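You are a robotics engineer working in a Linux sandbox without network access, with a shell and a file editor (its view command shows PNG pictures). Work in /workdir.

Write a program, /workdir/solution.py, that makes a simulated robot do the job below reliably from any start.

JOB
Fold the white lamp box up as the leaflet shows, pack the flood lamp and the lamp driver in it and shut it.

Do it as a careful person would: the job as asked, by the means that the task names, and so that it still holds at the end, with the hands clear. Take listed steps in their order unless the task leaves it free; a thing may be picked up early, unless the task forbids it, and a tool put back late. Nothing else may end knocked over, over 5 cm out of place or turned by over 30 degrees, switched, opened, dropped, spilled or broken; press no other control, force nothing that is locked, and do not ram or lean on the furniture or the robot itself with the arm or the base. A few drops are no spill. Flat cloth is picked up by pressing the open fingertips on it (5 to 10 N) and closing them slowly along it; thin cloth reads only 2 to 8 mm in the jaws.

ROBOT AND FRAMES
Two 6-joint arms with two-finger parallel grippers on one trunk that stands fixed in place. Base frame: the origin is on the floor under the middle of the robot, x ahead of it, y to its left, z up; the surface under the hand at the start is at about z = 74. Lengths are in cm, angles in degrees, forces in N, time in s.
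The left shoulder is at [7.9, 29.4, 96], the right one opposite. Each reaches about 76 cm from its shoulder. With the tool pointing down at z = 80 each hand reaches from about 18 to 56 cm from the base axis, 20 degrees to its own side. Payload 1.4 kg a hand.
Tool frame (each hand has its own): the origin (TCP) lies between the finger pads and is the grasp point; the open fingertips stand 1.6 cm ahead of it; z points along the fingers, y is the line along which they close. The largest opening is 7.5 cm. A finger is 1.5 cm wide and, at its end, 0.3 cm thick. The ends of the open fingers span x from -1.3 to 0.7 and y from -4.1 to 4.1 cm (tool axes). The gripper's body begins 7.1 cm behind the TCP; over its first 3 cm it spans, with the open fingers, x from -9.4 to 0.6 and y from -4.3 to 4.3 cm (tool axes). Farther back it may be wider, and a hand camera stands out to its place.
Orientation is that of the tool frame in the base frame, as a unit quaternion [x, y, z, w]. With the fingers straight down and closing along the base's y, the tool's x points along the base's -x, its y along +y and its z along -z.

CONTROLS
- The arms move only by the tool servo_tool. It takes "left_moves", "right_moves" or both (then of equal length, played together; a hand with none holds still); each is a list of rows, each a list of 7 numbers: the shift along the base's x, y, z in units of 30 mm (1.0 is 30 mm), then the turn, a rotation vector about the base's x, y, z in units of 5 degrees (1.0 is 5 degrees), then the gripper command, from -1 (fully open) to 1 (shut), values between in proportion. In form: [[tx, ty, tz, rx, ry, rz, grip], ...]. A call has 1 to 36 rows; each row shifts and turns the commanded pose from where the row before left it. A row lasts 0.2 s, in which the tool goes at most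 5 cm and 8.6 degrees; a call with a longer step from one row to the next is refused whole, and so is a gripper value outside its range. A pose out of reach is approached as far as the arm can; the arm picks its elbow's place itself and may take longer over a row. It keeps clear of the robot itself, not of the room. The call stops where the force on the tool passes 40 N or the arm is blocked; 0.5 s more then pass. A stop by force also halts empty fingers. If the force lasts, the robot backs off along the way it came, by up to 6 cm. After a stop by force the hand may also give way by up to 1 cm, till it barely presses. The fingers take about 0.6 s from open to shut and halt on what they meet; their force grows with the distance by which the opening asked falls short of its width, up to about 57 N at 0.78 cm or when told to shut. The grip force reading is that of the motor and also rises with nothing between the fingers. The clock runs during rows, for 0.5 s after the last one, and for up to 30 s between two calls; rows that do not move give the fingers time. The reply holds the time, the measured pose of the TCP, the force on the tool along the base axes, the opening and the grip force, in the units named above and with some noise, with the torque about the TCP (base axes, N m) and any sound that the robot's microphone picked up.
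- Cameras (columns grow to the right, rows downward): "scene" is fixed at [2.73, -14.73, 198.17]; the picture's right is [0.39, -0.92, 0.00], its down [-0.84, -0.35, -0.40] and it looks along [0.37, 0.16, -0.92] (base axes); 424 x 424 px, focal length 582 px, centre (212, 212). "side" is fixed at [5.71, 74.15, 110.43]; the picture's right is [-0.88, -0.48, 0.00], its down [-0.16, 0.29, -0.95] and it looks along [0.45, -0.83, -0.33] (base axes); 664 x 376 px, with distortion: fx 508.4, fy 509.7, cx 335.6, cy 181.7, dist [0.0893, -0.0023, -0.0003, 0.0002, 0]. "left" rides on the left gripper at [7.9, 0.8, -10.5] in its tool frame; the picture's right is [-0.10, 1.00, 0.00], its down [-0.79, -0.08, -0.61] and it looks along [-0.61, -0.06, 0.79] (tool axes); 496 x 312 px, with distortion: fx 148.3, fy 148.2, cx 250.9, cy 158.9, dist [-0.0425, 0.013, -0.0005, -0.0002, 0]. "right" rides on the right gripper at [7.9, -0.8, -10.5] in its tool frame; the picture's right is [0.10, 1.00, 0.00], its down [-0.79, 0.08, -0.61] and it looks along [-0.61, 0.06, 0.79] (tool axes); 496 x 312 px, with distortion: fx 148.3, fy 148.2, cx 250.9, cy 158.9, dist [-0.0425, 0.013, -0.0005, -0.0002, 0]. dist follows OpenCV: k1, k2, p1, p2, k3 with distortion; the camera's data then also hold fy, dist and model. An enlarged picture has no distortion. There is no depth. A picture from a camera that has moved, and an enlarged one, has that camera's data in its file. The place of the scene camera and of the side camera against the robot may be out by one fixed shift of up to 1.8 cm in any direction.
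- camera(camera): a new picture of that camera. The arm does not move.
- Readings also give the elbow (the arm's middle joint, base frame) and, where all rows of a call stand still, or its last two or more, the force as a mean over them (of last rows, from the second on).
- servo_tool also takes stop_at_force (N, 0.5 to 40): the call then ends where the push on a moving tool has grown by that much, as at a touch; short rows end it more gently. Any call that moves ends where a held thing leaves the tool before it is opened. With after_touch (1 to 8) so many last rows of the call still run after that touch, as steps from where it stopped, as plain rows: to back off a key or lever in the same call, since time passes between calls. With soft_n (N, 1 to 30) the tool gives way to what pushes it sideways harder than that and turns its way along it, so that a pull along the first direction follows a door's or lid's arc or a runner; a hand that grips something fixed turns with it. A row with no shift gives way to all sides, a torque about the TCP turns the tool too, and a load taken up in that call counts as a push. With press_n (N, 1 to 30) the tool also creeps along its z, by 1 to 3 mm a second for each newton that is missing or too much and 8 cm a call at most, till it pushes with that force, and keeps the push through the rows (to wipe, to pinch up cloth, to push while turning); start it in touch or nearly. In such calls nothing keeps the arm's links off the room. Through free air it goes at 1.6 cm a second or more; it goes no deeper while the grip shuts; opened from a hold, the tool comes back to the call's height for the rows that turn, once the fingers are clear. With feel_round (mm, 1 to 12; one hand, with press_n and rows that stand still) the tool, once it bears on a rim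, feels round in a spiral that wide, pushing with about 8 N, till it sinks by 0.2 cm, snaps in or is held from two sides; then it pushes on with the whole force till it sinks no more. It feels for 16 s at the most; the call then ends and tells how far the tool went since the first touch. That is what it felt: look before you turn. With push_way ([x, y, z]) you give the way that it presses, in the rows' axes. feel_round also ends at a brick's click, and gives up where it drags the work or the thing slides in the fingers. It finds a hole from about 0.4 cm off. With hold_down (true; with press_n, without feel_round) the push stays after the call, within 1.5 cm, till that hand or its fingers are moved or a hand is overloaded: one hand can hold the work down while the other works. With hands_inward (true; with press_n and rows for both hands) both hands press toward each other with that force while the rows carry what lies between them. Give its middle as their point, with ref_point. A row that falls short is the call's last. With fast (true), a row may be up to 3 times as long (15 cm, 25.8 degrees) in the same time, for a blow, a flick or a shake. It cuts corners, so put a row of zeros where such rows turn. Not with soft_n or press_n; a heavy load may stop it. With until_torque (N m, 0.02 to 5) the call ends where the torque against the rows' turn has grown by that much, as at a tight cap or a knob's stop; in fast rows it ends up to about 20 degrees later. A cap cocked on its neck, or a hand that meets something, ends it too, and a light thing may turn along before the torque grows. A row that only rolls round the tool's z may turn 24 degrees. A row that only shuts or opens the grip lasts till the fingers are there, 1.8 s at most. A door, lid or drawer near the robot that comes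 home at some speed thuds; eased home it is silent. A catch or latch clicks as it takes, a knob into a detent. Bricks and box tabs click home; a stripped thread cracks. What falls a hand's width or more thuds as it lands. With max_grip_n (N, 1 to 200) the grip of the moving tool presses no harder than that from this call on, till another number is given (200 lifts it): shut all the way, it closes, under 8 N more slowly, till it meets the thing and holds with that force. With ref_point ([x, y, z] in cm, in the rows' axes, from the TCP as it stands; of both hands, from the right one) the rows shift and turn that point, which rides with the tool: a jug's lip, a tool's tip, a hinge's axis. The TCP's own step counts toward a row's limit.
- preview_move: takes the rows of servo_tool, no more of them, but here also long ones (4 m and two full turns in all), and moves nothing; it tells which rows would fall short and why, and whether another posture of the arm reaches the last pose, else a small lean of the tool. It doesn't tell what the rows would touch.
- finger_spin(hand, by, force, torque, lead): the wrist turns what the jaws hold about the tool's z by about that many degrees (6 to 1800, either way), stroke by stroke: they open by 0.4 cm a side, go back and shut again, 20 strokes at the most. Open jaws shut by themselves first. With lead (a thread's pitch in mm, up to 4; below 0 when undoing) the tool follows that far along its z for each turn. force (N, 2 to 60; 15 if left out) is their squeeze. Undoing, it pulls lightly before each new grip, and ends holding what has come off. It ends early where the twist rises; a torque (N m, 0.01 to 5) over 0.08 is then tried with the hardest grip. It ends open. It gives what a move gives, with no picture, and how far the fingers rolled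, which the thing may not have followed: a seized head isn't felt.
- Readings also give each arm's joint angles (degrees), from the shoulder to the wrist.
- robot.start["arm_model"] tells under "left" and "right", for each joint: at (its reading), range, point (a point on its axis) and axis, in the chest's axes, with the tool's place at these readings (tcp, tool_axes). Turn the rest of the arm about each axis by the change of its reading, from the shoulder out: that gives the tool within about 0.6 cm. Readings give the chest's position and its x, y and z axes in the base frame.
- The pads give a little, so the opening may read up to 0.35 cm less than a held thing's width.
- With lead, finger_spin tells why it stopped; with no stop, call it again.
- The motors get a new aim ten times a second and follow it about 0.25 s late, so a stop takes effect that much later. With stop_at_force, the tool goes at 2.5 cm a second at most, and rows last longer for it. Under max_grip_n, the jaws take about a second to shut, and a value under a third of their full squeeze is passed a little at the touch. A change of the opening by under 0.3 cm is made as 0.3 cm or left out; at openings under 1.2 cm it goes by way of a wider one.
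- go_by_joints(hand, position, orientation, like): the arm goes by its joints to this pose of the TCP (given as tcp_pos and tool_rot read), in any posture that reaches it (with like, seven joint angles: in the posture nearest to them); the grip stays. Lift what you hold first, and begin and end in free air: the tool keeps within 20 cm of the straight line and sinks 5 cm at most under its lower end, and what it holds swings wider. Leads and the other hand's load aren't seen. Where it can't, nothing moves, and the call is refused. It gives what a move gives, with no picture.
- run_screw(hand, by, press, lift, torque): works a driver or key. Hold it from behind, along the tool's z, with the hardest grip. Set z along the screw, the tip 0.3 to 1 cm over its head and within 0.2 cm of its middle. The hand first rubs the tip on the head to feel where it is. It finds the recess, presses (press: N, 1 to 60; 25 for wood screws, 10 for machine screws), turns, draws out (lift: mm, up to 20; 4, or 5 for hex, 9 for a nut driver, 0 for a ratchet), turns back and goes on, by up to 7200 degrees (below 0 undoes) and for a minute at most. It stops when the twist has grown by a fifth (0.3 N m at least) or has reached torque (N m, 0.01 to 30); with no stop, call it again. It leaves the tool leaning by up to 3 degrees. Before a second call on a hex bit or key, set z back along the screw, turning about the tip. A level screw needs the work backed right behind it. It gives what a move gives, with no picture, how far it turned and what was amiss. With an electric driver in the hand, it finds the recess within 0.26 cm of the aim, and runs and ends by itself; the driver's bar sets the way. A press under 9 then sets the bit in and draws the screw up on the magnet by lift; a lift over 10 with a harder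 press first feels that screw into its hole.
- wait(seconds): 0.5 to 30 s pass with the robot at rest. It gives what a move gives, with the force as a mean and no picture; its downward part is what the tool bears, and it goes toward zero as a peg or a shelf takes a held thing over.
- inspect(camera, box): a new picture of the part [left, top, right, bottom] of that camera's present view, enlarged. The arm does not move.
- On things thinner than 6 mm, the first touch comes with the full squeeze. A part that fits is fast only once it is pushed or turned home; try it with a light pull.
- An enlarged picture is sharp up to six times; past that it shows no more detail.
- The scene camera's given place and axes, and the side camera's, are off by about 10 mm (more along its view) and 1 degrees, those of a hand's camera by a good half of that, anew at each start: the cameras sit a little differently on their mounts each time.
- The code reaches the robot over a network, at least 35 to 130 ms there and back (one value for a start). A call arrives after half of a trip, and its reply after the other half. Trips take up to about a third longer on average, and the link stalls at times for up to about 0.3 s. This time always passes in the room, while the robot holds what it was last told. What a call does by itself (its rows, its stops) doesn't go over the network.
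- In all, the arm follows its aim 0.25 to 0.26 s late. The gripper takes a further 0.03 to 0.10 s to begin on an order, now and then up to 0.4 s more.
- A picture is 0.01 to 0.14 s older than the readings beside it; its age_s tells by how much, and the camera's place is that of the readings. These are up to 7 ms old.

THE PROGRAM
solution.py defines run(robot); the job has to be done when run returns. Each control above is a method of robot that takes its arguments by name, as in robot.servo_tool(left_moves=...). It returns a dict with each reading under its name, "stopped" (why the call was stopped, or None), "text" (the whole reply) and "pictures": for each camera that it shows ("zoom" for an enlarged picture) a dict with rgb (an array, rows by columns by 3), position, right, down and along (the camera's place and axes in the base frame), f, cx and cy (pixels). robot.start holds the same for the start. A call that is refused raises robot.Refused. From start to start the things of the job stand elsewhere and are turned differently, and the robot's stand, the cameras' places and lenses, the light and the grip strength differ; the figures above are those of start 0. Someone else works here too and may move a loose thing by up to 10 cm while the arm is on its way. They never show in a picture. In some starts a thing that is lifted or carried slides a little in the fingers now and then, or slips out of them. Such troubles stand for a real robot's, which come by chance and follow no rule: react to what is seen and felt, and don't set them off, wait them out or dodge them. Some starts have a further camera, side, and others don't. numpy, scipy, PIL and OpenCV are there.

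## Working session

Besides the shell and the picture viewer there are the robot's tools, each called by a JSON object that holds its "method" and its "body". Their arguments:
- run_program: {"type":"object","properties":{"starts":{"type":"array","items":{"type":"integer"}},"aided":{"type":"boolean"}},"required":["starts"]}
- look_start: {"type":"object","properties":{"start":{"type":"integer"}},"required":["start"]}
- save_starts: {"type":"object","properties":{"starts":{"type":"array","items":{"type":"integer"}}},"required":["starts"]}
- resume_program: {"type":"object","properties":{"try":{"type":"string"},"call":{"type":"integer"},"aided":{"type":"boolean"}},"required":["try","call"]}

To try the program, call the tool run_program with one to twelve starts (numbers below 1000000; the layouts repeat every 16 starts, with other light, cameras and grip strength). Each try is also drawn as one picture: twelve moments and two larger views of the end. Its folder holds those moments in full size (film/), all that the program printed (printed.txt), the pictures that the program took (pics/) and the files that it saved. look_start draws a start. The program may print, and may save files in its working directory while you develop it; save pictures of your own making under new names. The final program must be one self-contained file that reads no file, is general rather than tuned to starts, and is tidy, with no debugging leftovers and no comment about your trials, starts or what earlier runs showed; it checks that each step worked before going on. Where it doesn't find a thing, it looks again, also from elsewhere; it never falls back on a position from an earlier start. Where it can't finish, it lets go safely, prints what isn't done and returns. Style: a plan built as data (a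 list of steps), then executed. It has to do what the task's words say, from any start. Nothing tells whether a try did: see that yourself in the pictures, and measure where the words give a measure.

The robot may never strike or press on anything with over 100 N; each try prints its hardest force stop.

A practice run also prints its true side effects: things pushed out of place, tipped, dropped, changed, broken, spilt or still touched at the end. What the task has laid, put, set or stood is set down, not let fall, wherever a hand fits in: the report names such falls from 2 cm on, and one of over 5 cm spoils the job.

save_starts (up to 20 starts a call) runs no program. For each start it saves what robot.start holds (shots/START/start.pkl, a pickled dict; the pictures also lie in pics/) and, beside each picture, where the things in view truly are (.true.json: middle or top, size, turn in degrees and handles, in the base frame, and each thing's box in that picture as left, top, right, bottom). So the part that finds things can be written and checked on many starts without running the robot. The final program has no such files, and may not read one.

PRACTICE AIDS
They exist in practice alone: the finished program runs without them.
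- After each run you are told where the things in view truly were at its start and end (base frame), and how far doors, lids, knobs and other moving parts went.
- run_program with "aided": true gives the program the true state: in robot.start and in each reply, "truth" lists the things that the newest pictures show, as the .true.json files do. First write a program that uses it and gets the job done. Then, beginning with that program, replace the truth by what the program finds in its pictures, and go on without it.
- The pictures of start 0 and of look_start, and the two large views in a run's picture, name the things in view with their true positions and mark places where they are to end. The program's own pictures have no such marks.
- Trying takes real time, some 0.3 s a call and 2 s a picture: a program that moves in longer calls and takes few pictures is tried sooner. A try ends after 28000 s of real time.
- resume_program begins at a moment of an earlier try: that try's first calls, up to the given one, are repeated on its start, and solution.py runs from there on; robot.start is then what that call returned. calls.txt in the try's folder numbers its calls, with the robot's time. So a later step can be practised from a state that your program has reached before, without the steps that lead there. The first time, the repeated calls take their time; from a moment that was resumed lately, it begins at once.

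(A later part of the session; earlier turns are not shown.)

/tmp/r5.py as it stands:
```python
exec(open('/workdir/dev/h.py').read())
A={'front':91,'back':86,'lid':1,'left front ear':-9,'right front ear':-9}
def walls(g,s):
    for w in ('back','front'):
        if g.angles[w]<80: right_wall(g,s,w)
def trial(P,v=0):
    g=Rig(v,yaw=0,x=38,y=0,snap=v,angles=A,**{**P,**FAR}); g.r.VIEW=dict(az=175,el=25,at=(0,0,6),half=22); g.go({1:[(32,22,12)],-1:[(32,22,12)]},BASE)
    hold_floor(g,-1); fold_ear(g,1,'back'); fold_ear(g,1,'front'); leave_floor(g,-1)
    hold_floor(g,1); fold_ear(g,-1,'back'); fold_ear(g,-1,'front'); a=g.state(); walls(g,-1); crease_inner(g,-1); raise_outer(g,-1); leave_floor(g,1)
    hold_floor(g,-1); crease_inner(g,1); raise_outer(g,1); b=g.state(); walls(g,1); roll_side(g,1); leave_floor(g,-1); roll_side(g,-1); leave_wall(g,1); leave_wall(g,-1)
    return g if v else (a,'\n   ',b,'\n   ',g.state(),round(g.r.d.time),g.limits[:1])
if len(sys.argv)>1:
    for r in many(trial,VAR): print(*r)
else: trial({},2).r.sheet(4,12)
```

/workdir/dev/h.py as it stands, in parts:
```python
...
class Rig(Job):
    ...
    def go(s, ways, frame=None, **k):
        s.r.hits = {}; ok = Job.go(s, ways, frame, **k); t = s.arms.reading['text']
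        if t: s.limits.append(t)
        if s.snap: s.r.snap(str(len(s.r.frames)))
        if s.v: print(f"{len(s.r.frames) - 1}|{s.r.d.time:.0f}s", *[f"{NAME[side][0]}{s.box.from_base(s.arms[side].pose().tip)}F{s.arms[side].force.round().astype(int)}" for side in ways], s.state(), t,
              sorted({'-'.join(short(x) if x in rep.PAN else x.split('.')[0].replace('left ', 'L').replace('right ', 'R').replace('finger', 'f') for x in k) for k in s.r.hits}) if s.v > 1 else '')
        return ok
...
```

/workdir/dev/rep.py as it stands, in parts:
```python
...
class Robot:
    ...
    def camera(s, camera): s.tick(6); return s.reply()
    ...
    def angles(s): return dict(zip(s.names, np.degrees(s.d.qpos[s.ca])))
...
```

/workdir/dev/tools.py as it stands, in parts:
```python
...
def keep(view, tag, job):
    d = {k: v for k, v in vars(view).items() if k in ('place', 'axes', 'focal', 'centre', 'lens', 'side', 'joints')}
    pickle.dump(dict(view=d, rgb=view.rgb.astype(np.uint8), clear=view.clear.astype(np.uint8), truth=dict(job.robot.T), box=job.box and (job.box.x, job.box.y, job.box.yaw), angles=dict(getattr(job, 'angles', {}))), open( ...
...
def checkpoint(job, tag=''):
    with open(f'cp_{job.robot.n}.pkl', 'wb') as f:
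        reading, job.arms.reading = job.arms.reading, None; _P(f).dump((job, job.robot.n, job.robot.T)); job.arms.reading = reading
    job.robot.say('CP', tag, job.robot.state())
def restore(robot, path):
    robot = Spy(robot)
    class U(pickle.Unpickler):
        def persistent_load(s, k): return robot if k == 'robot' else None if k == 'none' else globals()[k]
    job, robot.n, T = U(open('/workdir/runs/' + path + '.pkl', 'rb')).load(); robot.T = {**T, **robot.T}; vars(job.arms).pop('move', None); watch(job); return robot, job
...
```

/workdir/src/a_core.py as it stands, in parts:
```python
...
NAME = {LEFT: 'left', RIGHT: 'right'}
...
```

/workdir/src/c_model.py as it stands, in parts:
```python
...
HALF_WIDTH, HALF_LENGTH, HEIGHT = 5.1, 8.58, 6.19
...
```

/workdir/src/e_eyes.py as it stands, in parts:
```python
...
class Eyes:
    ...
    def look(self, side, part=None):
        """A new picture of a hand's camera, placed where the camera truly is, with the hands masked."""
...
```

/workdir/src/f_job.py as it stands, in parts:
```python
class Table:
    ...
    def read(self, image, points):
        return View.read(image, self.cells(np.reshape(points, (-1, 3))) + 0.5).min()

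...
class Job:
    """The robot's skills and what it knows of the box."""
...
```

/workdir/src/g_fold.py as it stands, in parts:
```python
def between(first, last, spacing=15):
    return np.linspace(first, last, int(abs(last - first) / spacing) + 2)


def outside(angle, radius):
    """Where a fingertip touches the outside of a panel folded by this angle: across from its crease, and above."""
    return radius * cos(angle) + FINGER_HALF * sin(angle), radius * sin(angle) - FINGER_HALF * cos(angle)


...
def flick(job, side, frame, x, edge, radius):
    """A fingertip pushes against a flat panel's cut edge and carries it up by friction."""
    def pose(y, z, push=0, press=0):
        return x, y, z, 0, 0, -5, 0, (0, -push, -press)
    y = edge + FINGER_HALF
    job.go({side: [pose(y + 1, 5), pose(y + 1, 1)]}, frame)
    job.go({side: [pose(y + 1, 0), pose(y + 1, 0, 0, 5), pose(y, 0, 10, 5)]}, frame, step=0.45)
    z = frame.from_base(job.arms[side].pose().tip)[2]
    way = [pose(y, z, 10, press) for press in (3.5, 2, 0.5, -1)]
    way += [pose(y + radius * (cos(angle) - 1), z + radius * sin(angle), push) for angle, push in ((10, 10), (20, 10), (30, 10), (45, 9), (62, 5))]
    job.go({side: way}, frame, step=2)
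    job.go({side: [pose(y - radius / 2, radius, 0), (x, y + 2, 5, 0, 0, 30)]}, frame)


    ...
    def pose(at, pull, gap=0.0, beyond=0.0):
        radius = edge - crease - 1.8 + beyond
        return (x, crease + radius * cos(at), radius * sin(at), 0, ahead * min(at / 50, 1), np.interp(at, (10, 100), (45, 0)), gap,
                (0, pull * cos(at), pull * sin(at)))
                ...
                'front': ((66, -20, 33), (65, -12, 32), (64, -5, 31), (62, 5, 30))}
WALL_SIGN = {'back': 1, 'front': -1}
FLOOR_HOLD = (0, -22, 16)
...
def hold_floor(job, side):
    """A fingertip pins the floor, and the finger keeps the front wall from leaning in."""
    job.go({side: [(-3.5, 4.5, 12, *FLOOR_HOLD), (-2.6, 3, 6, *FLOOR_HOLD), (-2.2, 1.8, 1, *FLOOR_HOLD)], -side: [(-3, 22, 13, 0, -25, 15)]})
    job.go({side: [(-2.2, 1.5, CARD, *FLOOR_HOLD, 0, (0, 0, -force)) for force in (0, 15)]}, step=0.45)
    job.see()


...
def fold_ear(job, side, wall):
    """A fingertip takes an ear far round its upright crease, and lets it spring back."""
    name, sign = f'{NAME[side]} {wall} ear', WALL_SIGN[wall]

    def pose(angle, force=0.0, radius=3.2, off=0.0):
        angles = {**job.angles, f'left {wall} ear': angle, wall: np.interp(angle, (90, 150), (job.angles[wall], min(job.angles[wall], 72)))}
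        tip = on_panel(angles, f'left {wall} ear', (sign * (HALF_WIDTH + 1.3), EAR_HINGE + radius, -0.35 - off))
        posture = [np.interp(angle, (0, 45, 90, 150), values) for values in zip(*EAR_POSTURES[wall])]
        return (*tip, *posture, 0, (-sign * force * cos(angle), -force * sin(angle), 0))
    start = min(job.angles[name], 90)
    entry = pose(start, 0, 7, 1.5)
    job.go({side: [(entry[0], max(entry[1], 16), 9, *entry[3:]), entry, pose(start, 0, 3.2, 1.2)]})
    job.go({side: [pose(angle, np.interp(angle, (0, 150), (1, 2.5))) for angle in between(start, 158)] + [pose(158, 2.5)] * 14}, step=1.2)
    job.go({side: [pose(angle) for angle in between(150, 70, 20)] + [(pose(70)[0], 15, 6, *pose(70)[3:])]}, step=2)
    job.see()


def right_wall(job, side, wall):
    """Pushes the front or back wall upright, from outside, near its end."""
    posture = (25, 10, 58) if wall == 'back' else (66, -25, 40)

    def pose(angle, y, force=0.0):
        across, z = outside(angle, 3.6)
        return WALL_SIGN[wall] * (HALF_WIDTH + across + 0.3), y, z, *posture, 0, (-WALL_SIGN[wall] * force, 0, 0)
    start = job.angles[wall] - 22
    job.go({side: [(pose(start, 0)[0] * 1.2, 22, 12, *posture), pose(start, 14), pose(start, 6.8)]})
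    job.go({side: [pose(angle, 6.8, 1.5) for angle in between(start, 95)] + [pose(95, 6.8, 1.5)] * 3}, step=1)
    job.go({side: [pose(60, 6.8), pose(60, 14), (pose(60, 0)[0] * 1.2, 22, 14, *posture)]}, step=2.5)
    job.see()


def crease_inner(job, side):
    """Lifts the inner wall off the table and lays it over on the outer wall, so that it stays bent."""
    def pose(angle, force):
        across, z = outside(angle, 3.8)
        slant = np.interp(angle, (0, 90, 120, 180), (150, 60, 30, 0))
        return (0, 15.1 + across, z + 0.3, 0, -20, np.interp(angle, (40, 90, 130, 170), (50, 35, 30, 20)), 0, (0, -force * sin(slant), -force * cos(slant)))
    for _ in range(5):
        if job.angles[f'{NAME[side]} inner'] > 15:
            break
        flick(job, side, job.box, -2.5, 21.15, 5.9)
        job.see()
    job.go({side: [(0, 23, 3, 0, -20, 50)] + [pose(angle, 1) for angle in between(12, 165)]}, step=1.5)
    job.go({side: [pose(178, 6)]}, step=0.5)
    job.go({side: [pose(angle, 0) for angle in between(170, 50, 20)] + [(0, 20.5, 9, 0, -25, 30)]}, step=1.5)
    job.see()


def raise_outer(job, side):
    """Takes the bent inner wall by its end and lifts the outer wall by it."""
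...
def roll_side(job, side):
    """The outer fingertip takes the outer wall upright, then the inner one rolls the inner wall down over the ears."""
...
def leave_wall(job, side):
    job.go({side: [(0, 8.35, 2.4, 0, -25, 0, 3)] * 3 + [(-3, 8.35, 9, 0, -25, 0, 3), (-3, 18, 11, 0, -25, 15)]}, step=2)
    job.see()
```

```bash
cd /workdir && cat dev/rep.py && cat dev/e19.py dev/e20.py && cat dev/build.py
```

```text
"""Offline replica (development only)."""
import mujoco, numpy as np, cv2, sys
from PIL import Image
from scipy.spatial import ConvexHull
exec(open('/workdir/dev/base.py').read() + open('/workdir/dev/kin.py').read())
T = 0.15
def f(v, k=0.01): return ' '.join(f'{x * k:.6f}' for x in np.ravel(v))
def arc(c, r, a0, a1, n=5): return [(c[0] + r * np.cos(a), c[1] + r * np.sin(a)) for a in np.radians(np.linspace(a0, a1, n))]
def rect(u0, u1, v0, v1): return [(u0, v0), (u1, v0), (u1, v1), (u0, v1)]
PAN = {'box': (None, None, None, [rect(-8.55, 8.55, -5.1, 5.1)], 0),
       'front wall': ('box', (0, -5.1), (-1, 0), [rect(-8.35, 8.35, -11.27, -5.1)], 16.7),
       'back wall': ('box', (0, 5.1), (1, 0), [rect(-8.35, 8.35, 5.1, 11.3)], 16.7),
       'lid': ('back wall', (0, 11.3), (1, 0), [rect(-7.75, 7.75, 11.3, 21.23)], 15.5),
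       'tuck flap': ('lid', (0, 21.23), (1, 0), [[(-7.33, 21.23), (7.33, 21.23)] + arc((5.03, 24.55), 2.3, 0, 90) + arc((-5.03, 24.55), 2.3, 90, 180)], 14.7)}
for nm, s in (('left', -1), ('right', 1)):
    M = lambda P, t=1: [(s * u, t * v) for u, v in P]
    ear = [(8.35, 5.3), (12.5, 5.3), (12.93, 5.7), (12.93, 9.6), (10.45, 11.05), (8.35, 11.15)]
    PAN[nm + ' front ear'] = ('front wall', (s * 8.35, 0), (0, -s), [M(ear, -1)], 5.85)
    PAN[nm + ' back ear'] = ('back wall', (s * 8.35, 0), (0, -s), [M(ear)], 5.85)
    PAN[nm + ' outer wall'] = ('box', (s * 8.58, 0), (0, -s), [M(rect(8.58, 14.77, -5.2, 5.2))], 10.4)
    PAN[nm + ' wall top'] = (nm + ' outer wall', (s * 14.77, 0), (0, -s), [M(rect(14.77, 15.26, -4.9, 4.9))], 9.8)
    PAN[nm + ' inner wall'] = (nm + ' wall top', (s * 15.26, 0), (0, -s), [M([(15.26, -4.9), (21.15, -4.65), (21.15, 4.65), (15.26, 4.9)])], 9.8)
    PAN[nm + ' lid wing'] = ('lid', (s * 7.75, 0), (0, -s), [M([(7.75, 11.5), (9.2, 11.8), (10.5, 12.6), (12.1, 14.1), (12.98, 15.8), (12.98, 19.05), (7.75, 20.9)])], 9.4)
FING = [(1.6, -0.5, 0.27), (-1, -3.1, 0.7), (-2.6, -5.2, 1.3), (-4.3, -9.0, 2.0), (-5.6, -9.8, 2.4)]
def xml(P):
    meshes = []; 
    def mesh(V):
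        meshes.append(f'<mesh name="m{len(meshes)}" vertex="{f(V)}"/>'); return f'm{len(meshes) - 1}'
    def panel(n):
        par, pv, ax, polys, L = PAN[n]
        if par is None: o = f'<body name="box" pos="{f([P["x"], P["y"], 74 + T / 2])}" euler="0 0 {P["yaw"]}"><freejoint name="box"/>'
        else: o = f'<body name="{n}"><joint name="{n}" pos="{f([*pv, 0])}" axis="{ax[0]} {ax[1]} 0" range="{P["lo"]} {P["hi"]}" stiffness="{P["k"] * L * .573 * (P["kb"] if "top" in n else 1)}" frictionloss="{P["k"] * L * P["band"] / 100}" solreffriction="0.004 1" solimpfriction="0.9999 0.9999 0.001" damping="{P["damp"] * L / 10}" armature="{P["arm"]}"/>'
        for Q in polys: o += f'<geom name="{n}" class="card" mesh="{mesh([(u, v, z) for u, v in Q for z in (-T / 2, T / 2)])}"/>'
        for h, k in (('left', -1), ('right', 1)):
            if n == 'box': o += f'<site name="{h}slot" pos="{f((k * 8.09, 0, .3))}"/>'
            if n == h + ' inner wall': o += f'<site name="{h}tab" pos="{f((k * 21.15, 0, 0))}"/>'
        return o + ''.join(panel(k) for k in PAN if PAN[k][0] == n) + '</body>'
    def arm(h):
        s = SIDE[h]; fr = [0.3, 1.3, 0.9, 0.22, 0.18, 0.2]; am = [.032, .032, .032, .0018, .0018, .0018]; kd = [5, 5, 5, 1.5, 1.5, 1.5]; kp = [80, 80, 80, 10, 10, 10]
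        J = lambda i, ax, ref=0: f'<joint name="{h}{i}" axis="{ax}" ref="{ref}" frictionloss="{fr[i] * P["fric"]}" armature="{am[i]}" damping="{kd[i]}" stiffness="{kp[i]}" solreffriction="0.004 1" solimpfriction="0.99 0.999 0.001"/>'
        B = lambda n, p: f'<body name="{h}{n}" pos="{f(p)}" gravcomp="1">'
        o = B('a', (6, 30 * s, 96)) + J(0, f'0 0 {-s}') + '<geom class="arm" type="cylinder" size=".035 .03" mass=".2"/>'
        o += B('b', (2, 0, 0)) + J(1, '0 1 0') + '<geom class="arm" type="capsule" fromto="0 0 0 0 0 .264" size=".035" mass="1.3"/>'
        o += B('c', (0, 0, 26.4)) + J(2, '0 1 0') + f'<geom class="arm" type="capsule" fromto="0 0 0 {f(ry(-13.76) @ A(0, 0, 25.22))}" size=".033" mass=".9"/>'
        o += B('d', ry(-13.76) @ A(0, 0, 25.22)) + J(3, '0 1 0') + '<geom class="arm" type="capsule" fromto="0 0 0 -.04 0 .07" size=".03" mass=".45"/>'
        o += B('e', (0, 0, 7.4)) + J(4, f'{-s} 0 0', 90) + '<geom class="arm" type="cylinder" pos="0 0 .005" size=".03 .035" mass=".35"/>'
        o += B('f', (0, 0, 0)) + J(5, f'0 0 {-s}') + '<geom class="arm" type="cylinder" pos="0 0 .06" size=".029 .025" mass=".4"/>'
        o += B('tool', (4.36, 0, 16.64)) + f'<geom name="{h} body" class="arm" type="box" pos="{f((-4.4, 0, -8.1))}" size="{f((5, 4.3, 1))}" mass=".2"/>'
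        o += f'<geom name="{h} stalk" class="arm" type="capsule" fromto="{f((-2, 0, -12.4, 8, .8 * s, -12))}" size=".005" mass=".01"/><geom name="{h} cam" class="arm" type="box" pos="{f((8.9, .8 * s, -11.8))}" euler="0 -37.7 0" size=".012 .012 .012" mass=".03"/>'
        for k in (1, -1):
            o += B(f'fin{k}', (0, 0, 0)) + f'<joint name="{h}g{k}" type="slide" axis="0 {k} 0" range="0 .0375" armature=".5" damping="150" solreflimit="0.004 1"/>'
            for i, (a, b) in enumerate(zip(FING, FING[1:])):
                o += f'<geom name="{h} finger{k}.{i}" class="fin" mass=".015" mesh="{mesh([(x, k * y, z) for z, x0, t in (a, b) for x in (x0, .6) for y in (0, t)])}"/>'
            o += f'<geom name="{h} slide{k}" class="fin" type="box" mass=".01" pos="{f((-4.4, k * 1.2, -6.3))}" size="{f((5, 1.2, .7))}"/></body>'
        return o + '</body>' * 7
    W = panel('box'); arms = ''
    for h, bit in (('left', 2), ('right', 4)): arms += arm(h).replace('class="arm"', f'class="arm" contype="{bit}" conaffinity="{7 - bit}"').replace('class="fin"', f'class="fin" contype="{bit}" conaffinity="{7 - bit}"')
    items = ''.join(f'<body name="{n}" pos="{f((*P[n][:2], 74 + z[2] / 2))}" euler="0 0 {P[n][2]}"><freejoint name="{n}"/><geom name="{n}" type="box" size="{f(A(*z) / 2)}" mass="{m}" rgba="{c}" friction=".6"/></body>' for n, z, m, c in (('flood lamp', (5.6, 5, 2.4), .08, '.8 .7 .1 1'), ('lamp driver', (7, 3.2, 1.8), .05, '.3 .4 .8 1')))
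    return f'''<mujoco><option timestep="0.002" integrator="implicitfast" cone="elliptic" impratio="{P["imp"]}"><flag multiccd="enable"/></option>
<default><geom solref="0.004 1" solimp="0.95 0.99 0.001"/><default class="card"><geom type="mesh" density="{P["dens"]}" friction="{P["mu"]}" rgba=".95 .95 .9 1"/></default>
<default class="arm"><geom rgba=".4 .4 .45 1" friction=".5"/></default><default class="fin"><geom type="mesh" rgba=".6 .35 .3 1" friction="{P["muf"]}"/></default></default>
<asset>{"".join(meshes)}</asset><worldbody><geom name="table" type="plane" pos="0 0 .74" size="1 1 .1" friction="{P["mut"]}" rgba=".1 .4 .3 1"/>
<geom name="platform" type="box" pos="0 0 .86" size=".15 .42 .03" contype="0" conaffinity="6" rgba=".3 .3 .3 1" group="3"/>{W}{items}{arms}</worldbody>
<equality>{"".join(f'<connect name="{h}lock" site1="{h}tab" site2="{h}slot" active="false" solref="0.02 1"/>' for h in SIDE)}{"".join(f'<joint joint1="{h}g1" joint2="{h}g-1" solref="0.004 1"/>' for h in SIDE)}</equality>
<actuator>{"".join(f'<position name="{h}{k}" joint="{h}g{k}" kp="14000" forcerange="-57 57"/>' for h in SIDE for k in (1, -1))}</actuator></mujoco>'''
DEF = dict(x=33, y=0, yaw=-90, k=.018, band=9, kb=4.5, rev=200, ey=28, keep=.58, lock=.25, damp=0.002, arm=2e-5, dens=330, mu=0.8, mut=1.0, muf=1.0, imp=10, fric=1.0, lo=-90, hi=178, err=0.0, seed=0, angles={})
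DEF['flood lamp'] = (30, 32, 10); DEF['lamp driver'] = (30, -32, 20)
class Refused(Exception): pass
class Robot:
    Refused = Refused
    def __init__(s, **kw):
        s.P = P = {**DEF, **kw}; s.m = m = mujoco.MjModel.from_xml_string(xml(P)); s.d = d = mujoco.MjData(m); s.rng = np.random.default_rng(P['seed'])
        s.qa = {h: [m.joint(f'{h}{i}').qposadr[0] for i in range(6)] for h in SIDE}; s.names = [n for n in PAN if n != 'box']
        s.ca = np.array([m.joint(n).qposadr[0] for n in s.names]); s.top = np.zeros(len(s.ca)); s.extra = np.zeros(len(s.ca)); s.ey = np.radians([10 if 'top' in n else P['ey'] for n in s.names])
        s.off = {h: s.rng.normal(size=6) * P['err'] * A(.2, .2, .3, .5, .5, .8) for h in SIDE}
        s.cmd = {}; s.aim = {}; s.q = {}; s.g = {h: -1. for h in SIDE}; s.hits = {}; s.frames = []; s.fmax = 0; s.rec = 0; s.locked = set()
        for h in SIDE:
            s.cmd[h] = (A(32, 20 * SIDE[h], 95), DOWN.copy()); s.aim[h] = ik(h, *s.cmd[h])[0]; s.q[h] = [s.aim[h].copy() for _ in range(3)]
            d.qpos[s.qa[h]] = m.qpos_spring[s.qa[h]] = np.radians(s.aim[h] + s.off[h])
            for k in (1, -1): d.joint(f'{h}g{k}').qpos = d.actuator(f'{h}{k}').ctrl = .0375
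        for n, a in P['angles'].items():
            d.joint(n).qpos = np.radians(a); ref = max(0, a - P['band'] / (P['kb'] if 'top' in n else 1)); m.qpos_spring[m.joint(n).qposadr[0]] = np.radians(ref); s.top[s.names.index(n)] = np.radians(ref / P['keep'] + (10 if 'top' in n else P['ey']))
        mujoco.mj_forward(m, d); s.start = s.reply()
    def tick(s, n):
        m, d, P = s.m, s.d, s.P
        for _ in range(n):
            for h in SIDE:
                Q = s.q[h]; Q[0] += (s.aim[h] - Q[0]) * .2; Q[1] += (Q[0] - Q[1]) * .2
                m.qpos_spring[s.qa[h]] = np.radians(Q[1] + s.off[h])
                for k in (1, -1): d.actuator(f'{h}{k}').ctrl = (1 - s.g[h]) / 2 * .0375 - .004 * (s.g[h] > .99)
            for _ in range(2):
                mujoco.mj_step(m, d, 4)
                q = d.qpos[s.ca]; e = s.ey; s.top = np.maximum(s.top, q); s.extra = np.maximum(s.extra, s.extra + ((P['keep'] + .075) * (q - e) - P['keep'] * np.maximum(s.top - e, 0) - s.extra) * .008 / 5); m.qpos_spring[s.ca] = np.minimum(np.clip(m.qpos_spring[s.ca], q - e, q + np.radians(P['rev'])), P['keep'] * np.maximum(s.top - e, 0) + s.extra)
            for h, k in (('left', -1), ('right', 1)):
                b, w = d.body('box'), d.body(h + ' inner wall'); tab = (w.xpos + w.xmat.reshape(3, 3) @ A(k * .2115, 0, 0) - b.xpos) @ b.xmat.reshape(3, 3) * 100
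                if h not in s.locked and np.hypot(tab[0] - k * 8.09, tab[2] - .3) < P['lock']: s.locked.add(h); d.eq_active[m.eq(h + 'lock').id] = 1
            for i in range(d.ncon):
                a, b = (m.geom(g).name for g in d.contact.geom[i])
                if a.split(' ')[0] in SIDE and a not in PAN or b.split(' ')[0] in SIDE and b not in PAN or not a or not b: s.hits[tuple(sorted((a or 'arm', b or 'arm')))] = 1
            if s.rec and int(d.time / s.rec) != int((d.time - .016) / s.rec): s.snap()
    def servo_tool(s, left_moves=None, right_moves=None, stop_at_force=None, fast=False, **kw):
        M = {h: np.array(r, float) for h, r in (('left', left_moves), ('right', right_moves)) if r is not None}; stopped = None; text = ''
        for r in M.values():
            if len(r) > 36 or np.linalg.norm(r[:, :3], axis=1).max() * 3 > 5 * (3 if fast else 1) + 1e-6 or np.linalg.norm(r[:, 3:6], axis=1).max() * 5 > 8.6 * (3 if fast else 1): raise Refused(str(r))
        for i in range(len(next(iter(M.values())))):
            a = {}
            for h, r in M.items():
                p, R = s.cmd[h]; s.cmd[h] = (p + r[i, :3] * 3, Rot.from_rotvec(r[i, 3:6] * 5, degrees=True).as_matrix() @ R); s.g[h] = r[i, 6]
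                q, mg = ik(h, *s.cmd[h]); w = s.cmd[h][0] - s.cmd[h][1] @ A(4.36, 0, 16.64)
                if mg < 0 or w[0] < 23 and w[2] < 100: text = f'LIMIT {h} {q.round()} wrist {w.round()}'
                a[h] = (s.aim[h].copy(), np.clip(q, LIMITS[:, 0], LIMITS[:, 1]))
            for k in range(1, 7):
                for h in M: s.aim[h] = a[h][0] + (a[h][1] - a[h][0]) * k / 6
                s.tick(2)
        s.tick(36); return s.reply(stopped, text)
    def wait(s, seconds): s.tick(int(seconds / .016)); return s.reply()
    def camera(s, camera): s.tick(6); return s.reply()
    def inspect(s, camera, box): return s.camera(camera)
    def angles(s): return dict(zip(s.names, np.degrees(s.d.qpos[s.ca])))
    def reply(s, stopped=None, text=''):
        d = s.d; r = dict(stopped=stopped, text=text, clock=round(d.time, 1), pictures={})
        for h in SIDE:
            q = np.degrees(d.qpos[s.qa[h]]) - s.off[h]; p, R, _ = fk(h, q); F = np.zeros(3); w = np.zeros(6)
            for i in range(d.ncon):
                for sg, g in zip((-1, 1), d.contact.geom[i]):
                    if s.m.body(s.m.geom_bodyid[g]).name.startswith(h) and s.m.geom(g).name not in PAN:
                        mujoco.mj_contactForce(s.m, d, i, w); F += sg * d.contact.frame[i].reshape(3, 3).T @ w[:3]
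            r.update({h + '_tcp_pos': p, h + '_tool_rot': Rot.from_matrix(R).as_quat(), h + '_wrist_force': F.round(1), h + '_finger_gap': round(d.joint(h + 'g1').qpos[0] * 200, 2), h + '_finger_force': 0, h + '_joint angles': np.insert(q, 2, 0)})
        r['truth'] = [dict(name='white lamp box ' + n, now=a) for n, a in s.angles().items()]
        for n, k in (('box', 'white lamp box'), ('flood lamp',) * 2, ('lamp driver',) * 2):
            R = d.body(n).xmat.reshape(3, 3); r['truth'].append(dict(name=k, centre=[round(x, 1) for x in d.body(n).xpos * 100], yaw=round(np.degrees(np.arctan2(R[1, 0], R[0, 0])), 1), tilt=round(np.degrees(np.arccos(min(1, R[2, 2]))))))
        return r
    VIEW = dict(az=150, el=25, at=(0, 0, 5), half=20)
    def snap(s, label='', **kw):
        V = {**s.VIEW, **kw}; m, d = s.m, s.d; w, h = 400, 300
        R = rz(V['az']) @ ry(-V['el']); c = d.body('box').xpos * 100 + A(*V['at']); k = w / 2 / V['half']
        Z = np.full((h, w), -1e9); I = np.zeros((h, w, 3)); G = np.full((h, w), -1); I[:] = (.1, .35, .27)
            t = m.geom_type[g]; z = m.geom_size[g]
            if t == 0 or m.geom_group[g] == 3 or m.body(m.geom_bodyid[g]).name[-2:] in ('ta', 'tb', 'tc'): continue
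            if t == 7: i = m.geom_dataid[g]; X = m.mesh_vert[m.mesh_vertadr[i]:m.mesh_vertadr[i] + m.mesh_vertnum[i]]
            elif t == 6: X = np.array([(a, b, e) for a in (-1, 1) for b in (-1, 1) for e in (-1, 1)]) * z
            else: X = np.array([(z[0] * np.cos(a), z[0] * np.sin(a), e * z[1]) for a in np.arange(8) * np.pi / 4 for e in (-1, 1)])
            X = ((X @ d.geom_xmat[g].reshape(3, 3).T + d.geom_xpos[g]) * 100 - c) @ R; H = ConvexHull(X)
            for tri, eq in zip(H.simplices, H.equations):
                if eq[0] < .02: continue
                uv = np.c_[w / 2 + X[tri, 1] * k, h / 2 - X[tri, 2] * k]; mk = np.zeros((h, w), np.uint8); cv2.fillConvexPoly(mk, (uv * 16).astype(np.int32), 1, 8, 4); yy, xx = np.nonzero(mk)
                zz = np.minimum(-(eq[3] + eq[1] * (xx - w / 2) / k + eq[2] * (h / 2 - yy) / k) / eq[0], X[tri, 0].max()); ok = zz > Z[yy, xx]; yy, xx = yy[ok], xx[ok]
                Z[yy, xx] = zz[ok]; G[yy, xx] = g; I[yy, xx] = m.geom_rgba[g, :3] * (.55 + .45 * abs(eq[:3] @ A(.6, -.4, .7)))
        I[1:, 1:][(G[1:, 1:] != G[:-1, 1:]) | (G[1:, 1:] != G[1:, :-1])] *= .5
        im = (I * 255).clip(0, 255).astype(np.uint8); cv2.putText(im, f'{label} {d.time:.1f}', (4, 14), 0, .45, (255, 255, 0)); s.frames.append(im)
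    def sheet(s, cols=4, n=16):
        F = s.frames if len(s.frames) <= n else [s.frames[int(i)] for i in np.linspace(0, len(s.frames) - 1, n)]; F = F + [F[0] * 0] * (-len(F) % cols)
        Image.fromarray(np.vstack([np.hstack(F[i:i + cols]) for i in range(0, len(F), cols)])).save('/workdir/pics/m.png')
Job.see = true_see
def run(robot):
    robot, g = restore(robot, '021_start0/cp_84'); g.see(); say = robot.say
    hold_floor(g,-1); g.see()
    for _ in range(3):
        flick(g, 1, g.box, -2.5, 21.15, 5.9); g.see()
        if g.angles['left inner'] > 15: break
    def at(a, F=1, r=3.8):
        y, z = outside(a, r); s = np.interp(a, (0, 90, 120, 180), (150, 60, 30, 0))
        return (0, 15.1 + y, z + .3 * (a > 100), 0, -20, np.interp(a, (40, 90, 130, 170), (50, 35, 30, 20)), 0, (0, -F * sin(s), -F * cos(s)))
    checkpoint(g, 'flicked')
    g.go({1: [(0, 23, 3, 0, -20, 50), at(12)]})
    for a in (45, 70, 90, 110, 130, 150, 165): g.go({1: [at(a - 10), at(a)]}, step=1)
    for F in (3, 8, 15): g.go({1: [at(178, F)]}, step=.5)
    robot.wait(seconds=6); say('HELD', robot.state())
    g.go({1: [at(a, 0) for a in between(170, 60)] + [(0, 22, 6, 0, -20, 40)]}, step=1.5); g.see(); checkpoint(g, 'creased')
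    for side in NAME: keep(g.eyes.look(side), NAME[side], g)
    robot.camera(camera='side')['pictures']['side']
Job.see = true_see
def run(robot):
    robot, job = restore(robot, '023_start0/cp_115'); job.see(); say = robot.say; side = -1; wall = 'front'; sign = -1
    def pose(angle, force=0.0, radius=3.1, off=0.0, h=2.4):
        angles = {**job.angles, f'left {wall} ear': angle}
        tip = on_panel(angles, f'left {wall} ear', (sign * (HALF_WIDTH + h), EAR_HINGE + radius, -0.35 - off))
        posture = [np.interp(angle, (0, 45, 90, 150), values) for values in zip(*EAR_POSTURES[wall])]
        return (*tip, *posture, 0, (-sign * force * cos(angle), -force * sin(angle), 0))
    entry = pose(0, 0, 7, 1.5)
    job.go({side: [(entry[0], max(entry[1], 16), 9, *entry[3:]), entry, pose(0, 0, 3.1, 1.2)]})
    for a in (15, 30, 45, 60, 75): job.go({side: [pose(a, 1.3)]}, step=1.2)
    keep(job.eyes.look(side), 'a', job); robot.camera(camera='side')['pictures']['side']
    job.go({side: [pose(45), pose(0, 0, 3.1, 1.2)]})
    job.go({1: [(-1.2, 1.5, CARD, 0, -36, 16, 0, (0, 0, -15))]}, swing=3); job.see()
    for a in (15, 30, 45, 60, 75, 90, 110, 130, 150): job.go({side: [pose(a, 1.3)]}, step=1.2)
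    job.go({side: [pose(angle) for angle in between(140, 70, 20)] + [(*pose(70)[:1], 15, 6, *pose(70)[3:])]}, step=2)
"""python dev/build.py [experiment] : solution.py = src parts (+ dev tools + experiment)"""
import sys, glob
parts = sorted(glob.glob('/workdir/src/*.py'))
if len(sys.argv) > 1: parts = [p for p in parts if 'z_run' not in p] + ['/workdir/dev/tools.py', f'/workdir/dev/{sys.argv[1]}.py']
open('/workdir/solution.py', 'w').write('\n\n\n'.join(open(p).read().strip('\n') for p in parts) + '\n')
compile(open('/workdir/solution.py').read(), 'solution.py', 'exec')
```

```bash
cd /workdir && python - <<'E'
import re
p='src/g_fold.py'; s=open(p).read()
s=s.replace("""    job.go({side: way}, frame, step=2)
    job.go({side: [pose(y - radius / 2, radius, 0), (x, y + 2, 5, 0, 0, 30)]}, frame)
""","""    job.go({side: way + [pose(y - 0.85 * radius, 0.8 * radius, 1)]}, frame, step=2)
    job.go({side: [pose(y - 0.5 * radius, 0.95 * radius), (x, y + 2, 5, 0, 0, 30)]}, frame)
""")
s=s.replace("sign * (HALF_WIDTH + 1.3)","sign * (HALF_WIDTH + 1.7)")
s=s.replace("""    job.go({side: [pose(angle, np.interp(angle, (0, 150), (1, 2.5))) for angle in between(start, 158)] + [pose(158, 2.5)] * 14}, step=1.2)
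    job.go({side: [pose(angle) for angle in between(150, 70, 20)]""","""    last = EAR_OVERFOLD[wall]
    job.go({side: [pose(angle, np.interp(angle, (0, 150), (1, 2.5))) for angle in between(start, last)] + [pose(last, 2.5)] * 14}, step=1.2)
    job.go({side: [pose(angle) for angle in between(last - 8, 70, 20)]""")
s=s.replace("WALL_SIGN = ","EAR_OVERFOLD = {'back': 158, 'front': 148}\nWALL_SIGN = ")
s=s.replace("""        across, z = outside(angle, 3.8)
        slant = np.interp(angle, (0, 90, 120, 180), (150, 60, 30, 0))
        return (0, 15.1 + across, z + 0.3, 0, -20, np.interp(angle, (40, 90, 130, 170), (50, 35, 30, 20)), 0,""","""        across, z = outside(angle, np.interp(angle, (15, 55), (4.8, 3.8)))
        slant = np.interp(angle, (0, 90, 120, 180), (150, 60, 30, 0))
        return (0, 15.1 + across, z + 0.3 * (angle > 100), 0, -20, np.interp(angle, (40, 90, 130, 170), (52, 35, 30, 20)), 0,""")
s=s.replace("inner'] > 15","inner'] > 22")
s=s.replace("[(0, 23, 3, 0, -20, 50)] + [pose(angle, 1) for angle in between(12, 165)]","[(0, 23.5, 3, 0, -20, 52), (0, 22, 1, 0, -20, 52)] + [pose(angle, 1) for angle in between(13, 165)]")
s=s.replace("(25, 10, 58) if wall","(25, -8, 48) if wall")
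open(p,'w').write(s)
E
time python /tmp/r5.py 2>&1 | cut -c1-260 | tail -48
```

```text
21|72s r[-7.9 -6.8  2.7]F[0 0 0] 38.3 0.3 2 t0 front=74 back=75 lid=-5 lfe=86 lbe=84 rfe=87 rbe=83 rw=8   ['box-Lf1']
22|74s r[-6.  -6.8  3.5]F[-2  0  2] 38.3 0.3 3 t0 front=88 back=75 lid=-5 lfe=86 lbe=84 rfe=87 rbe=83 rw=8   ['box-Lf1', 'fw-Lf-1', 'fw-Lf1', 'fw-Lslide1', 'fw-Rf1']
23|77s r[ -8.8 -22.   13.9]F[0 0 0] 38.3 0.3 3 t0 front=88 back=75 lid=-5 lfe=86 lbe=84 rfe=87 rbe=83 rw=8   ['box-Lf1', 'fw-Lf-1', 'fw-Lf1', 'fw-Lslide1', 'fw-Rf1']
24|80s r[ -2.6 -22.5   1. ]F[0 0 0] 38.3 0.3 3 t0 front=88 back=75 lid=-5 lfe=86 lbe=84 rfe=87 rbe=83 rw=8   ['box-Lf1', 'fw-Lf-1']
25|83s r[ -2.6 -21.4   0. ]F[  0 -11   6] 38.3 0.3 3 t0 front=88 back=75 lid=-5 lfe=86 lbe=84 rfe=87 rbe=83 rw=8   ['Rf1-riw', 'Rf1-table', 'box-Lf1']
26|85s r[ -2.5 -15.9   4.8]F[0 0 0] 38.3 0.4 3 t0 front=88 back=75 lid=-5 lfe=86 lbe=84 rfe=87 rbe=83 ri=22 rw=8   ['Rf1-riw', 'Rf1-table', 'box-Lf1']
27|87s r[ -2.4 -23.5   5. ]F[0 0 0] 38.3 0.4 3 t0 front=88 back=75 lid=-5 lfe=86 lbe=84 rfe=87 rbe=83 ri=22 rw=8   ['box-Lf1']
28|89s r[ -2.6 -22.5   1. ]F[0 0 0] 38.3 0.4 3 t0 front=87 back=75 lid=-5 lfe=86 lbe=84 rfe=87 rbe=83 ri=22 rw=8   ['box-Lf1']
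29|92s r[ -2.6 -21.5   0. ]F[ -1 -12   6] 38.3 0.4 3 t0 front=87 back=75 lid=-5 lfe=86 lbe=84 rfe=87 rbe=83 ri=23 rw=8   ['Rf1-riw', 'Rf1-table', 'box-Lf1']
30|94s r[ -2.  -16.3   4.9]F[ 1 -1  1] 38.3 0.5 3 t0 front=87 back=75 lid=-5 lfe=86 lbe=84 rfe=87 rbe=83 ro=13 rt=9 ri=65 rw=8   ['Rf1-riw', 'Rf1-table', 'box-Lf1']
31|96s r[ -2.4 -23.5   5. ]F[0 0 0] 38.3 0.5 3 t0 front=87 back=75 lid=-5 lfe=86 lbe=84 rfe=87 rbe=83 ro=5 rt=2 ri=32 rw=8   ['Rf1-riw', 'box-Lf1']
32|100s r[  0.  -13.9   1.2]F[ 0 -6  6] 38.3 0.5 3 t0 front=87 back=75 lid=-5 lfe=86 lbe=84 rfe=87 rbe=83 rt=21 ri=131 rw=8   ['Rf1-riw', 'box-Lf1']
33|102s r[ -0.  -13.5   0.6]F[ 1 -4 10] 38.3 0.6 3 t0 front=87 back=75 lid=-5 lfe=86 lbe=84 rfe=87 rbe=83 rt=21 ri=157 rw=8   ['Rf-1-riw', 'Rf1-riw', 'box-Lf1']
34|105s r[  0.1 -20.4   9. ]F[0 0 0] 38.3 0.6 3 t0 front=87 back=75 lid=-5 lfe=86 lbe=84 rfe=87 rbe=83 ro=6 rt=8 ri=88 rw=8   ['Rf-1-riw', 'Rf1-riw', 'box-Lf1']
35|108s r[ -0.3 -14.6   4. ]F[-1  2  0] 38.3 0.5 3 t0 front=87 back=75 lid=-5 lfe=86 lbe=84 rfe=87 rbe=83 ro=5 rt=9 ri=89 rw=8   ['Rf-1-riw', 'Rf1-riw', 'box-Lf1']
36|112s r[ -0.8 -13.4   7. ]F[-2  2 -1] 38.2 0.5 2 t0 front=87 back=75 lid=-5 lfe=86 lbe=84 rfe=87 rbe=83 ro=33 rt=4 ri=68 rw=8   ['Rf-1-riw', 'Rf1-riw', 'box-Lf1']
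37|115s r[ -0.  -19.1  13.8]F[0 0 0] 38.2 0.5 2 t0 front=87 back=75 lid=-5 lfe=86 lbe=84 rfe=87 rbe=83 ro=30 rt=5 ri=70 rw=8   ['box-Lf1']
38|118s l[-2.9 21.  16. ]F[0 0 0] 38.2 0.5 2 t0 front=87 back=75 lid=-5 lfe=86 lbe=84 rfe=87 rbe=83 ro=29 rt=5 ri=70 rw=8   ['box-Lf1']
39|120s r[-2.3 -1.9  1. ]F[0 0 0] l[-3.  22.  13.1]F[0 0 0] 38.2 0.5 2 t0 front=84 back=75 lid=-5 lfe=86 lbe=84 rfe=87 rbe=83 ro=29 rt=5 ri=70 rw=7   ['fw-Rf-1']
40|122s r[-2.3 -1.7  0.4]F[ 0  0 19] 38.2 0.5 2 t0 front=84 back=75 lid=-5 lfe=86 lbe=84 rfe=87 rbe=83 ro=29 rt=5 ri=70 rw=7   ['box-Rf-1']
41|124s l[-2.6 22.5  1.1]F[0 0 0] 38.2 0.5 2 t0 front=84 back=75 lid=-5 lfe=86 lbe=84 rfe=87 rbe=83 ro=29 rt=5 ri=70 rw=7   ['box-Rf-1']
42|127s l[-2.6 21.4  0. ]F[-1 11  6] 38.2 0.5 2 t0 front=84 back=75 lid=-5 lfe=86 lbe=84 rfe=87 rbe=83 ro=29 rt=5 ri=70 rw=7   ['Lf-1-liw', 'Lf-1-table', 'box-Rf-1']
43|129s l[-2.3 15.8  4.7]F[0 0 0] 38.2 0.4 2 t0 front=84 back=75 lid=-5 lfe=86 lbe=84 li=19 rfe=87 rbe=83 ro=29 rt=5 ri=70 rw=7   ['Lf-1-liw', 'Lf-1-table', 'box-Rf-1']
44|131s l[-2.6 23.5  5. ]F[0 0 0] 38.2 0.4 2 t0 front=84 back=75 lid=-5 lfe=86 lbe=84 li=19 rfe=87 rbe=83 ro=29 rt=5 ri=70 rw=7   ['box-Rf-1']
45|133s l[-2.6 22.5  1.1]F[0 0 0] 38.2 0.4 2 t0 front=84 back=75 lid=-5 lfe=86 lbe=84 li=19 rfe=87 rbe=83 ro=29 rt=5 ri=70 rw=7   ['box-Rf-1']
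46|136s l[-2.6 21.5  0. ]F[-1 10  4] 38.2 0.4 2 t0 front=84 back=75 lid=-5 lfe=86 lbe=84 li=20 rfe=87 rbe=83 ro=29 rt=5 ri=70 rw=7   ['Lf-1-liw', 'Lf-1-table', 'box-Rf-1']
47|138s l[-2.2 16.3  4.9]F[0 1 0] 38.3 0.3 2 t0 front=84 back=75 lid=-5 lfe=86 lbe=84 lo=10 lt=9 li=67 rfe=87 rbe=83 ro=29 rt=5 ri=70 rw=7   ['Lf-1-liw', 'Lf-1-table', 'box-Rf-1']
48|140s l[-2.5 23.5  5. ]F[0 0 0] 38.3 0.3 2 t0 front=84 back=75 lid=-5 lfe=86 lbe=84 lo=7 lt=2 li=33 rfe=87 rbe=83 ro=29 rt=5 ri=70 rw=7   ['Lf-1-liw', 'box-Rf-1']
49|145s l[ 0.1 13.7  1.2]F[-1  6  5] 38.3 0.2 1 t0 front=84 back=75 lid=-5 lfe=86 lbe=83 lt=21 li=133 rfe=87 rbe=83 ro=29 rt=5 ri=70 rw=7   ['Lf-1-liw', 'Lf1-liw', 'box-Rf-1']
50|146s l[ 0.  13.2  0.5]F[ 1  4 10] 38.3 0.2 1 t0 front=84 back=75 lid=-5 lfe=86 lbe=83 lt=21 li=159 rfe=87 rbe=83 ro=29 rt=5 ri=70 rw=7   ['Lf-1-liw', 'Lf1-liw', 'box-Rf-1']
51|149s l[ 0.1 20.4  9. ]F[0 0 0] 38.3 0.2 1 t0 front=84 back=75 lid=-5 lfe=86 lbe=83 lo=6 lt=9 li=89 rfe=87 rbe=83 ro=29 rt=5 ri=70 rw=7   ['Lf-1-liw', 'Lf1-liw', 'box-Rf-1']
52|152s l[-0.3 14.5  4. ]F[0 0 0] 38.3 0.2 2 t0 front=84 back=75 lid=-5 lfe=85 lbe=83 lo=4 lt=9 li=89 rfe=87 rbe=83 ro=29 rt=5 ri=70 rw=7   ['Lf-1-liw', 'Lf1-liw', 'box-Rf-1']
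53|156s l[-0.8 13.4  7.1]F[0 0 0] 38.1 0.3 3 t0 front=84 back=75 lid=-4 lfe=86 lbe=83 lo=33 lt=4 li=67 rfe=87 rbe=83 ro=27 rt=5 ri=70 rw=7   ['Lf-1-liw', 'Lf1-liw', 'box-Rf-1']
54|159s l[-0.  19.1 13.9]F[0 0 0] 38.1 0.3 3 t0 front=84 back=75 lid=-4 lfe=85 lbe=83 lo=32 lt=5 li=71 rfe=87 rbe=83 ro=27 rt=5 ri=70 rw=7   ['box-Rf-1']
55|162s l[8.5 8.5 2.6]F[0 8 0] 38.2 0.2 2 t0 front=84 back=72 lid=-4 lfe=85 lbe=83 lo=32 lt=5 li=71 rfe=87 rbe=83 ro=27 rt=5 ri=71 rw=7   ['Lbody-llw', 'box-Rf-1']
56|164s l[7.3 8.1 3.3]F[5 4 0] 38.2 0.1 2 t0 front=84 back=70 lid=-6 lfe=85 lbe=83 lo=35 lt=6 li=76 lw=26 rfe=87 rbe=83 ro=27 rt=5 ri=71 rw=7   ['Lbody-llw', 'Lf1-liw', 'box-Rf-1', 'bw-Lf-1']
57|167s l[ 9.1 22.  14. ]F[0 0 0] 38.2 0.1 2 t0 front=84 back=66 lid=-6 lfe=85 lbe=83 lo=32 lt=6 li=76 lw=8 rfe=87 rbe=83 ro=27 rt=5 ri=71 rw=7   ['Lbody-llw', 'Lf1-liw', 'box-Rf-1', 'bw-Lf-1']
58|169s l[-0.2 10.7  4.2]F[-1  1  1] 38.2 0.1 2 t0 front=84 back=69 lid=-6 lfe=85 lbe=83 lo=51 lt=11 li=97 lw=8 rfe=87 rbe=83 ro=27 rt=5 ri=71 rw=7   ['Lf-1-liw', 'box-Rf-1']
59|171s l[0.  6.5 6.8]F[0 2 0] 38.2 0.1 2 t0 front=84 back=70 lid=-6 lfe=88 lbe=87 lo=85 lt=9 li=88 lw=8 rfe=87 rbe=83 ro=27 rt=5 ri=71 rw=7   ['Lf-1-liw', 'Lf1-low', 'Lf1-lwt', 'box-Rf-1']
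60|175s l[0.8 7.7 3.6]F[1 2 3] 38.2 -0.0 2 t0 front=84 back=70 lid=-4 lfe=90 lbe=90 lo=91 lt=20 li=139 lw=8 rfe=87 rbe=83 ro=27 rt=5 ri=71 rw=7   ['Lf-1-liw', 'Lf1-low', 'box-Rf-1']
61|176s l[0.9 8.3 3.4]F[-4 -3 10] 38.3 -0.0 1 t0 front=83 back=69 lid=-4 lfe=90 lbe=90 lo=91 lt=20 li=159 lw=8 rfe=87 rbe=83 ro=27 rt=5 ri=71 rw=7   ['Lf-1-liw', 'Lf-1-lwt', 'Lf1-low', 'Lf1-lwt', 'box-Rf-1']
62|179s r[ -2.9 -21.   15.9]F[0 0 0] 38.2 -0.0 1 t0 front=83 back=68 lfe=90 lbe=90 lo=91 lt=19 li=160 lw=8 rfe=86 rbe=83 ro=22 rt=5 ri=71 rw=7   ['Lf-1-liw', 'Lf-1-lwt', 'Lf1-low', 'Lf1-lwt', 'box-Rf-1']
63|181s r[ -0.1 -10.7   4.2]F[0 0 0] 38.1 -0.0 0 t0 front=83 back=67 lfe=90 lbe=90 lo=91 lt=18 li=160 lw=8 rfe=86 rbe=83 ro=29 rt=8 ri=87 rw=7   ['Lf-1-liw', 'Lf-1-lwt', 'Lf1-low', 'Lf1-lwt', 'Rf1-riw']
64|183s r[ 0.  -6.7  6.6]F[ 0 -1 -1] 38.3 0.1 1 t0 front=83 back=67 lfe=90 lbe=90 lo=91 lt=19 li=160 lw=8 rfe=87 rbe=85 ro=81 rt=8 ri=85 rw=7   ['Lf-1-liw', 'Lf-1-lwt', 'Lf1-low', 'Lf1-lwt', 'Rf-1-row', 'Rf-1-rwt']
65|187s r[ 0.8 -7.4  3.6]F[ 0 -2  8] 38.3 0.4 2 t0 front=82 back=67 lfe=90 lbe=90 lo=91 lt=20 li=159 lw=8 rfe=89 rbe=89 ro=90 rt=20 ri=140 rw=7   ['Lf-1-liw', 'Lf-1-lwt', 'Lf1-low', 'Lf1-lwt', 'Rf-1-row', 'Rf1-riw']
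66|189s r[ 0.9 -8.   3.5]F[-3  0  7] 38.4 0.4 2 t0 front=82 back=66 lfe=90 lbe=90 lo=91 lt=21 li=158 lw=8 rfe=90 rbe=90 ro=91 rt=20 ri=159 rw=7   ['Lf-1-liw', 'Lf-1-lwt', 'Lf1-low', 'Lf1-lwt', 'Rf-1-row', 'Rf-1-rwt', 'Rf1-riw', 'Rf1-rwt']
67|191s l[-3.  18.1 10.9]F[0 0 0] 38.3 0.4 3 t1 front=82 back=66 lfe=86 lbe=84 lo=41 lt=10 li=91 lw=8 rfe=90 rbe=90 ro=91 rt=18 ri=161 rw=7   ['Lf-1-liw', 'Lf1-low', 'Lf1-lwt', 'Rf-1-row', 'Rf-1-rwt', 'Rf1-riw', 'Rf1-rwt']
68|194s r[ -3.2 -18.3  10.7]F[-1  1 -3] 32.4 -9.5 5 t42 front=82 back=66 lid=-4 lfe=86 lbe=84 lo=41 lt=9 li=90 lw=7 rfe=90 rbe=90 ro=91 rt=18 ri=161 rw=7   ['Rf-1-row', 'Rf-1-rwt', 'Rf1-riw', 'Rf1-rwt', 'fw-Rf1']
real	0m37.736s
user	0m37.101s
sys	0m0.273s
```

```bash
cd /workdir && cat > dev/e21.py <<'E'
Job.see = true_see
def run(robot):
    robot, g = restore(robot, '021_start0/cp_84'); g.see(); say = robot.say
    hold_floor(g,1); fold_ear(g,-1,'back'); fold_ear(g,-1,'front'); checkpoint(g, 'ears')
    crease_inner(g,-1); checkpoint(g, 'creased')
    raise_outer(g,-1); checkpoint(g, 'raised')
    if g.angles['front'] < 80: right_wall(g,-1,'front')
    checkpoint(g, 'righted')
    roll_side(g,-1); checkpoint(g, 'rolled')
    for side in NAME: keep(g.eyes.look(side), NAME[side], g)
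    robot.camera(camera='side')['pictures']['side']
    leave_wall(g,-1)
E
python dev/build.py e21
```

```text
(no output)
```

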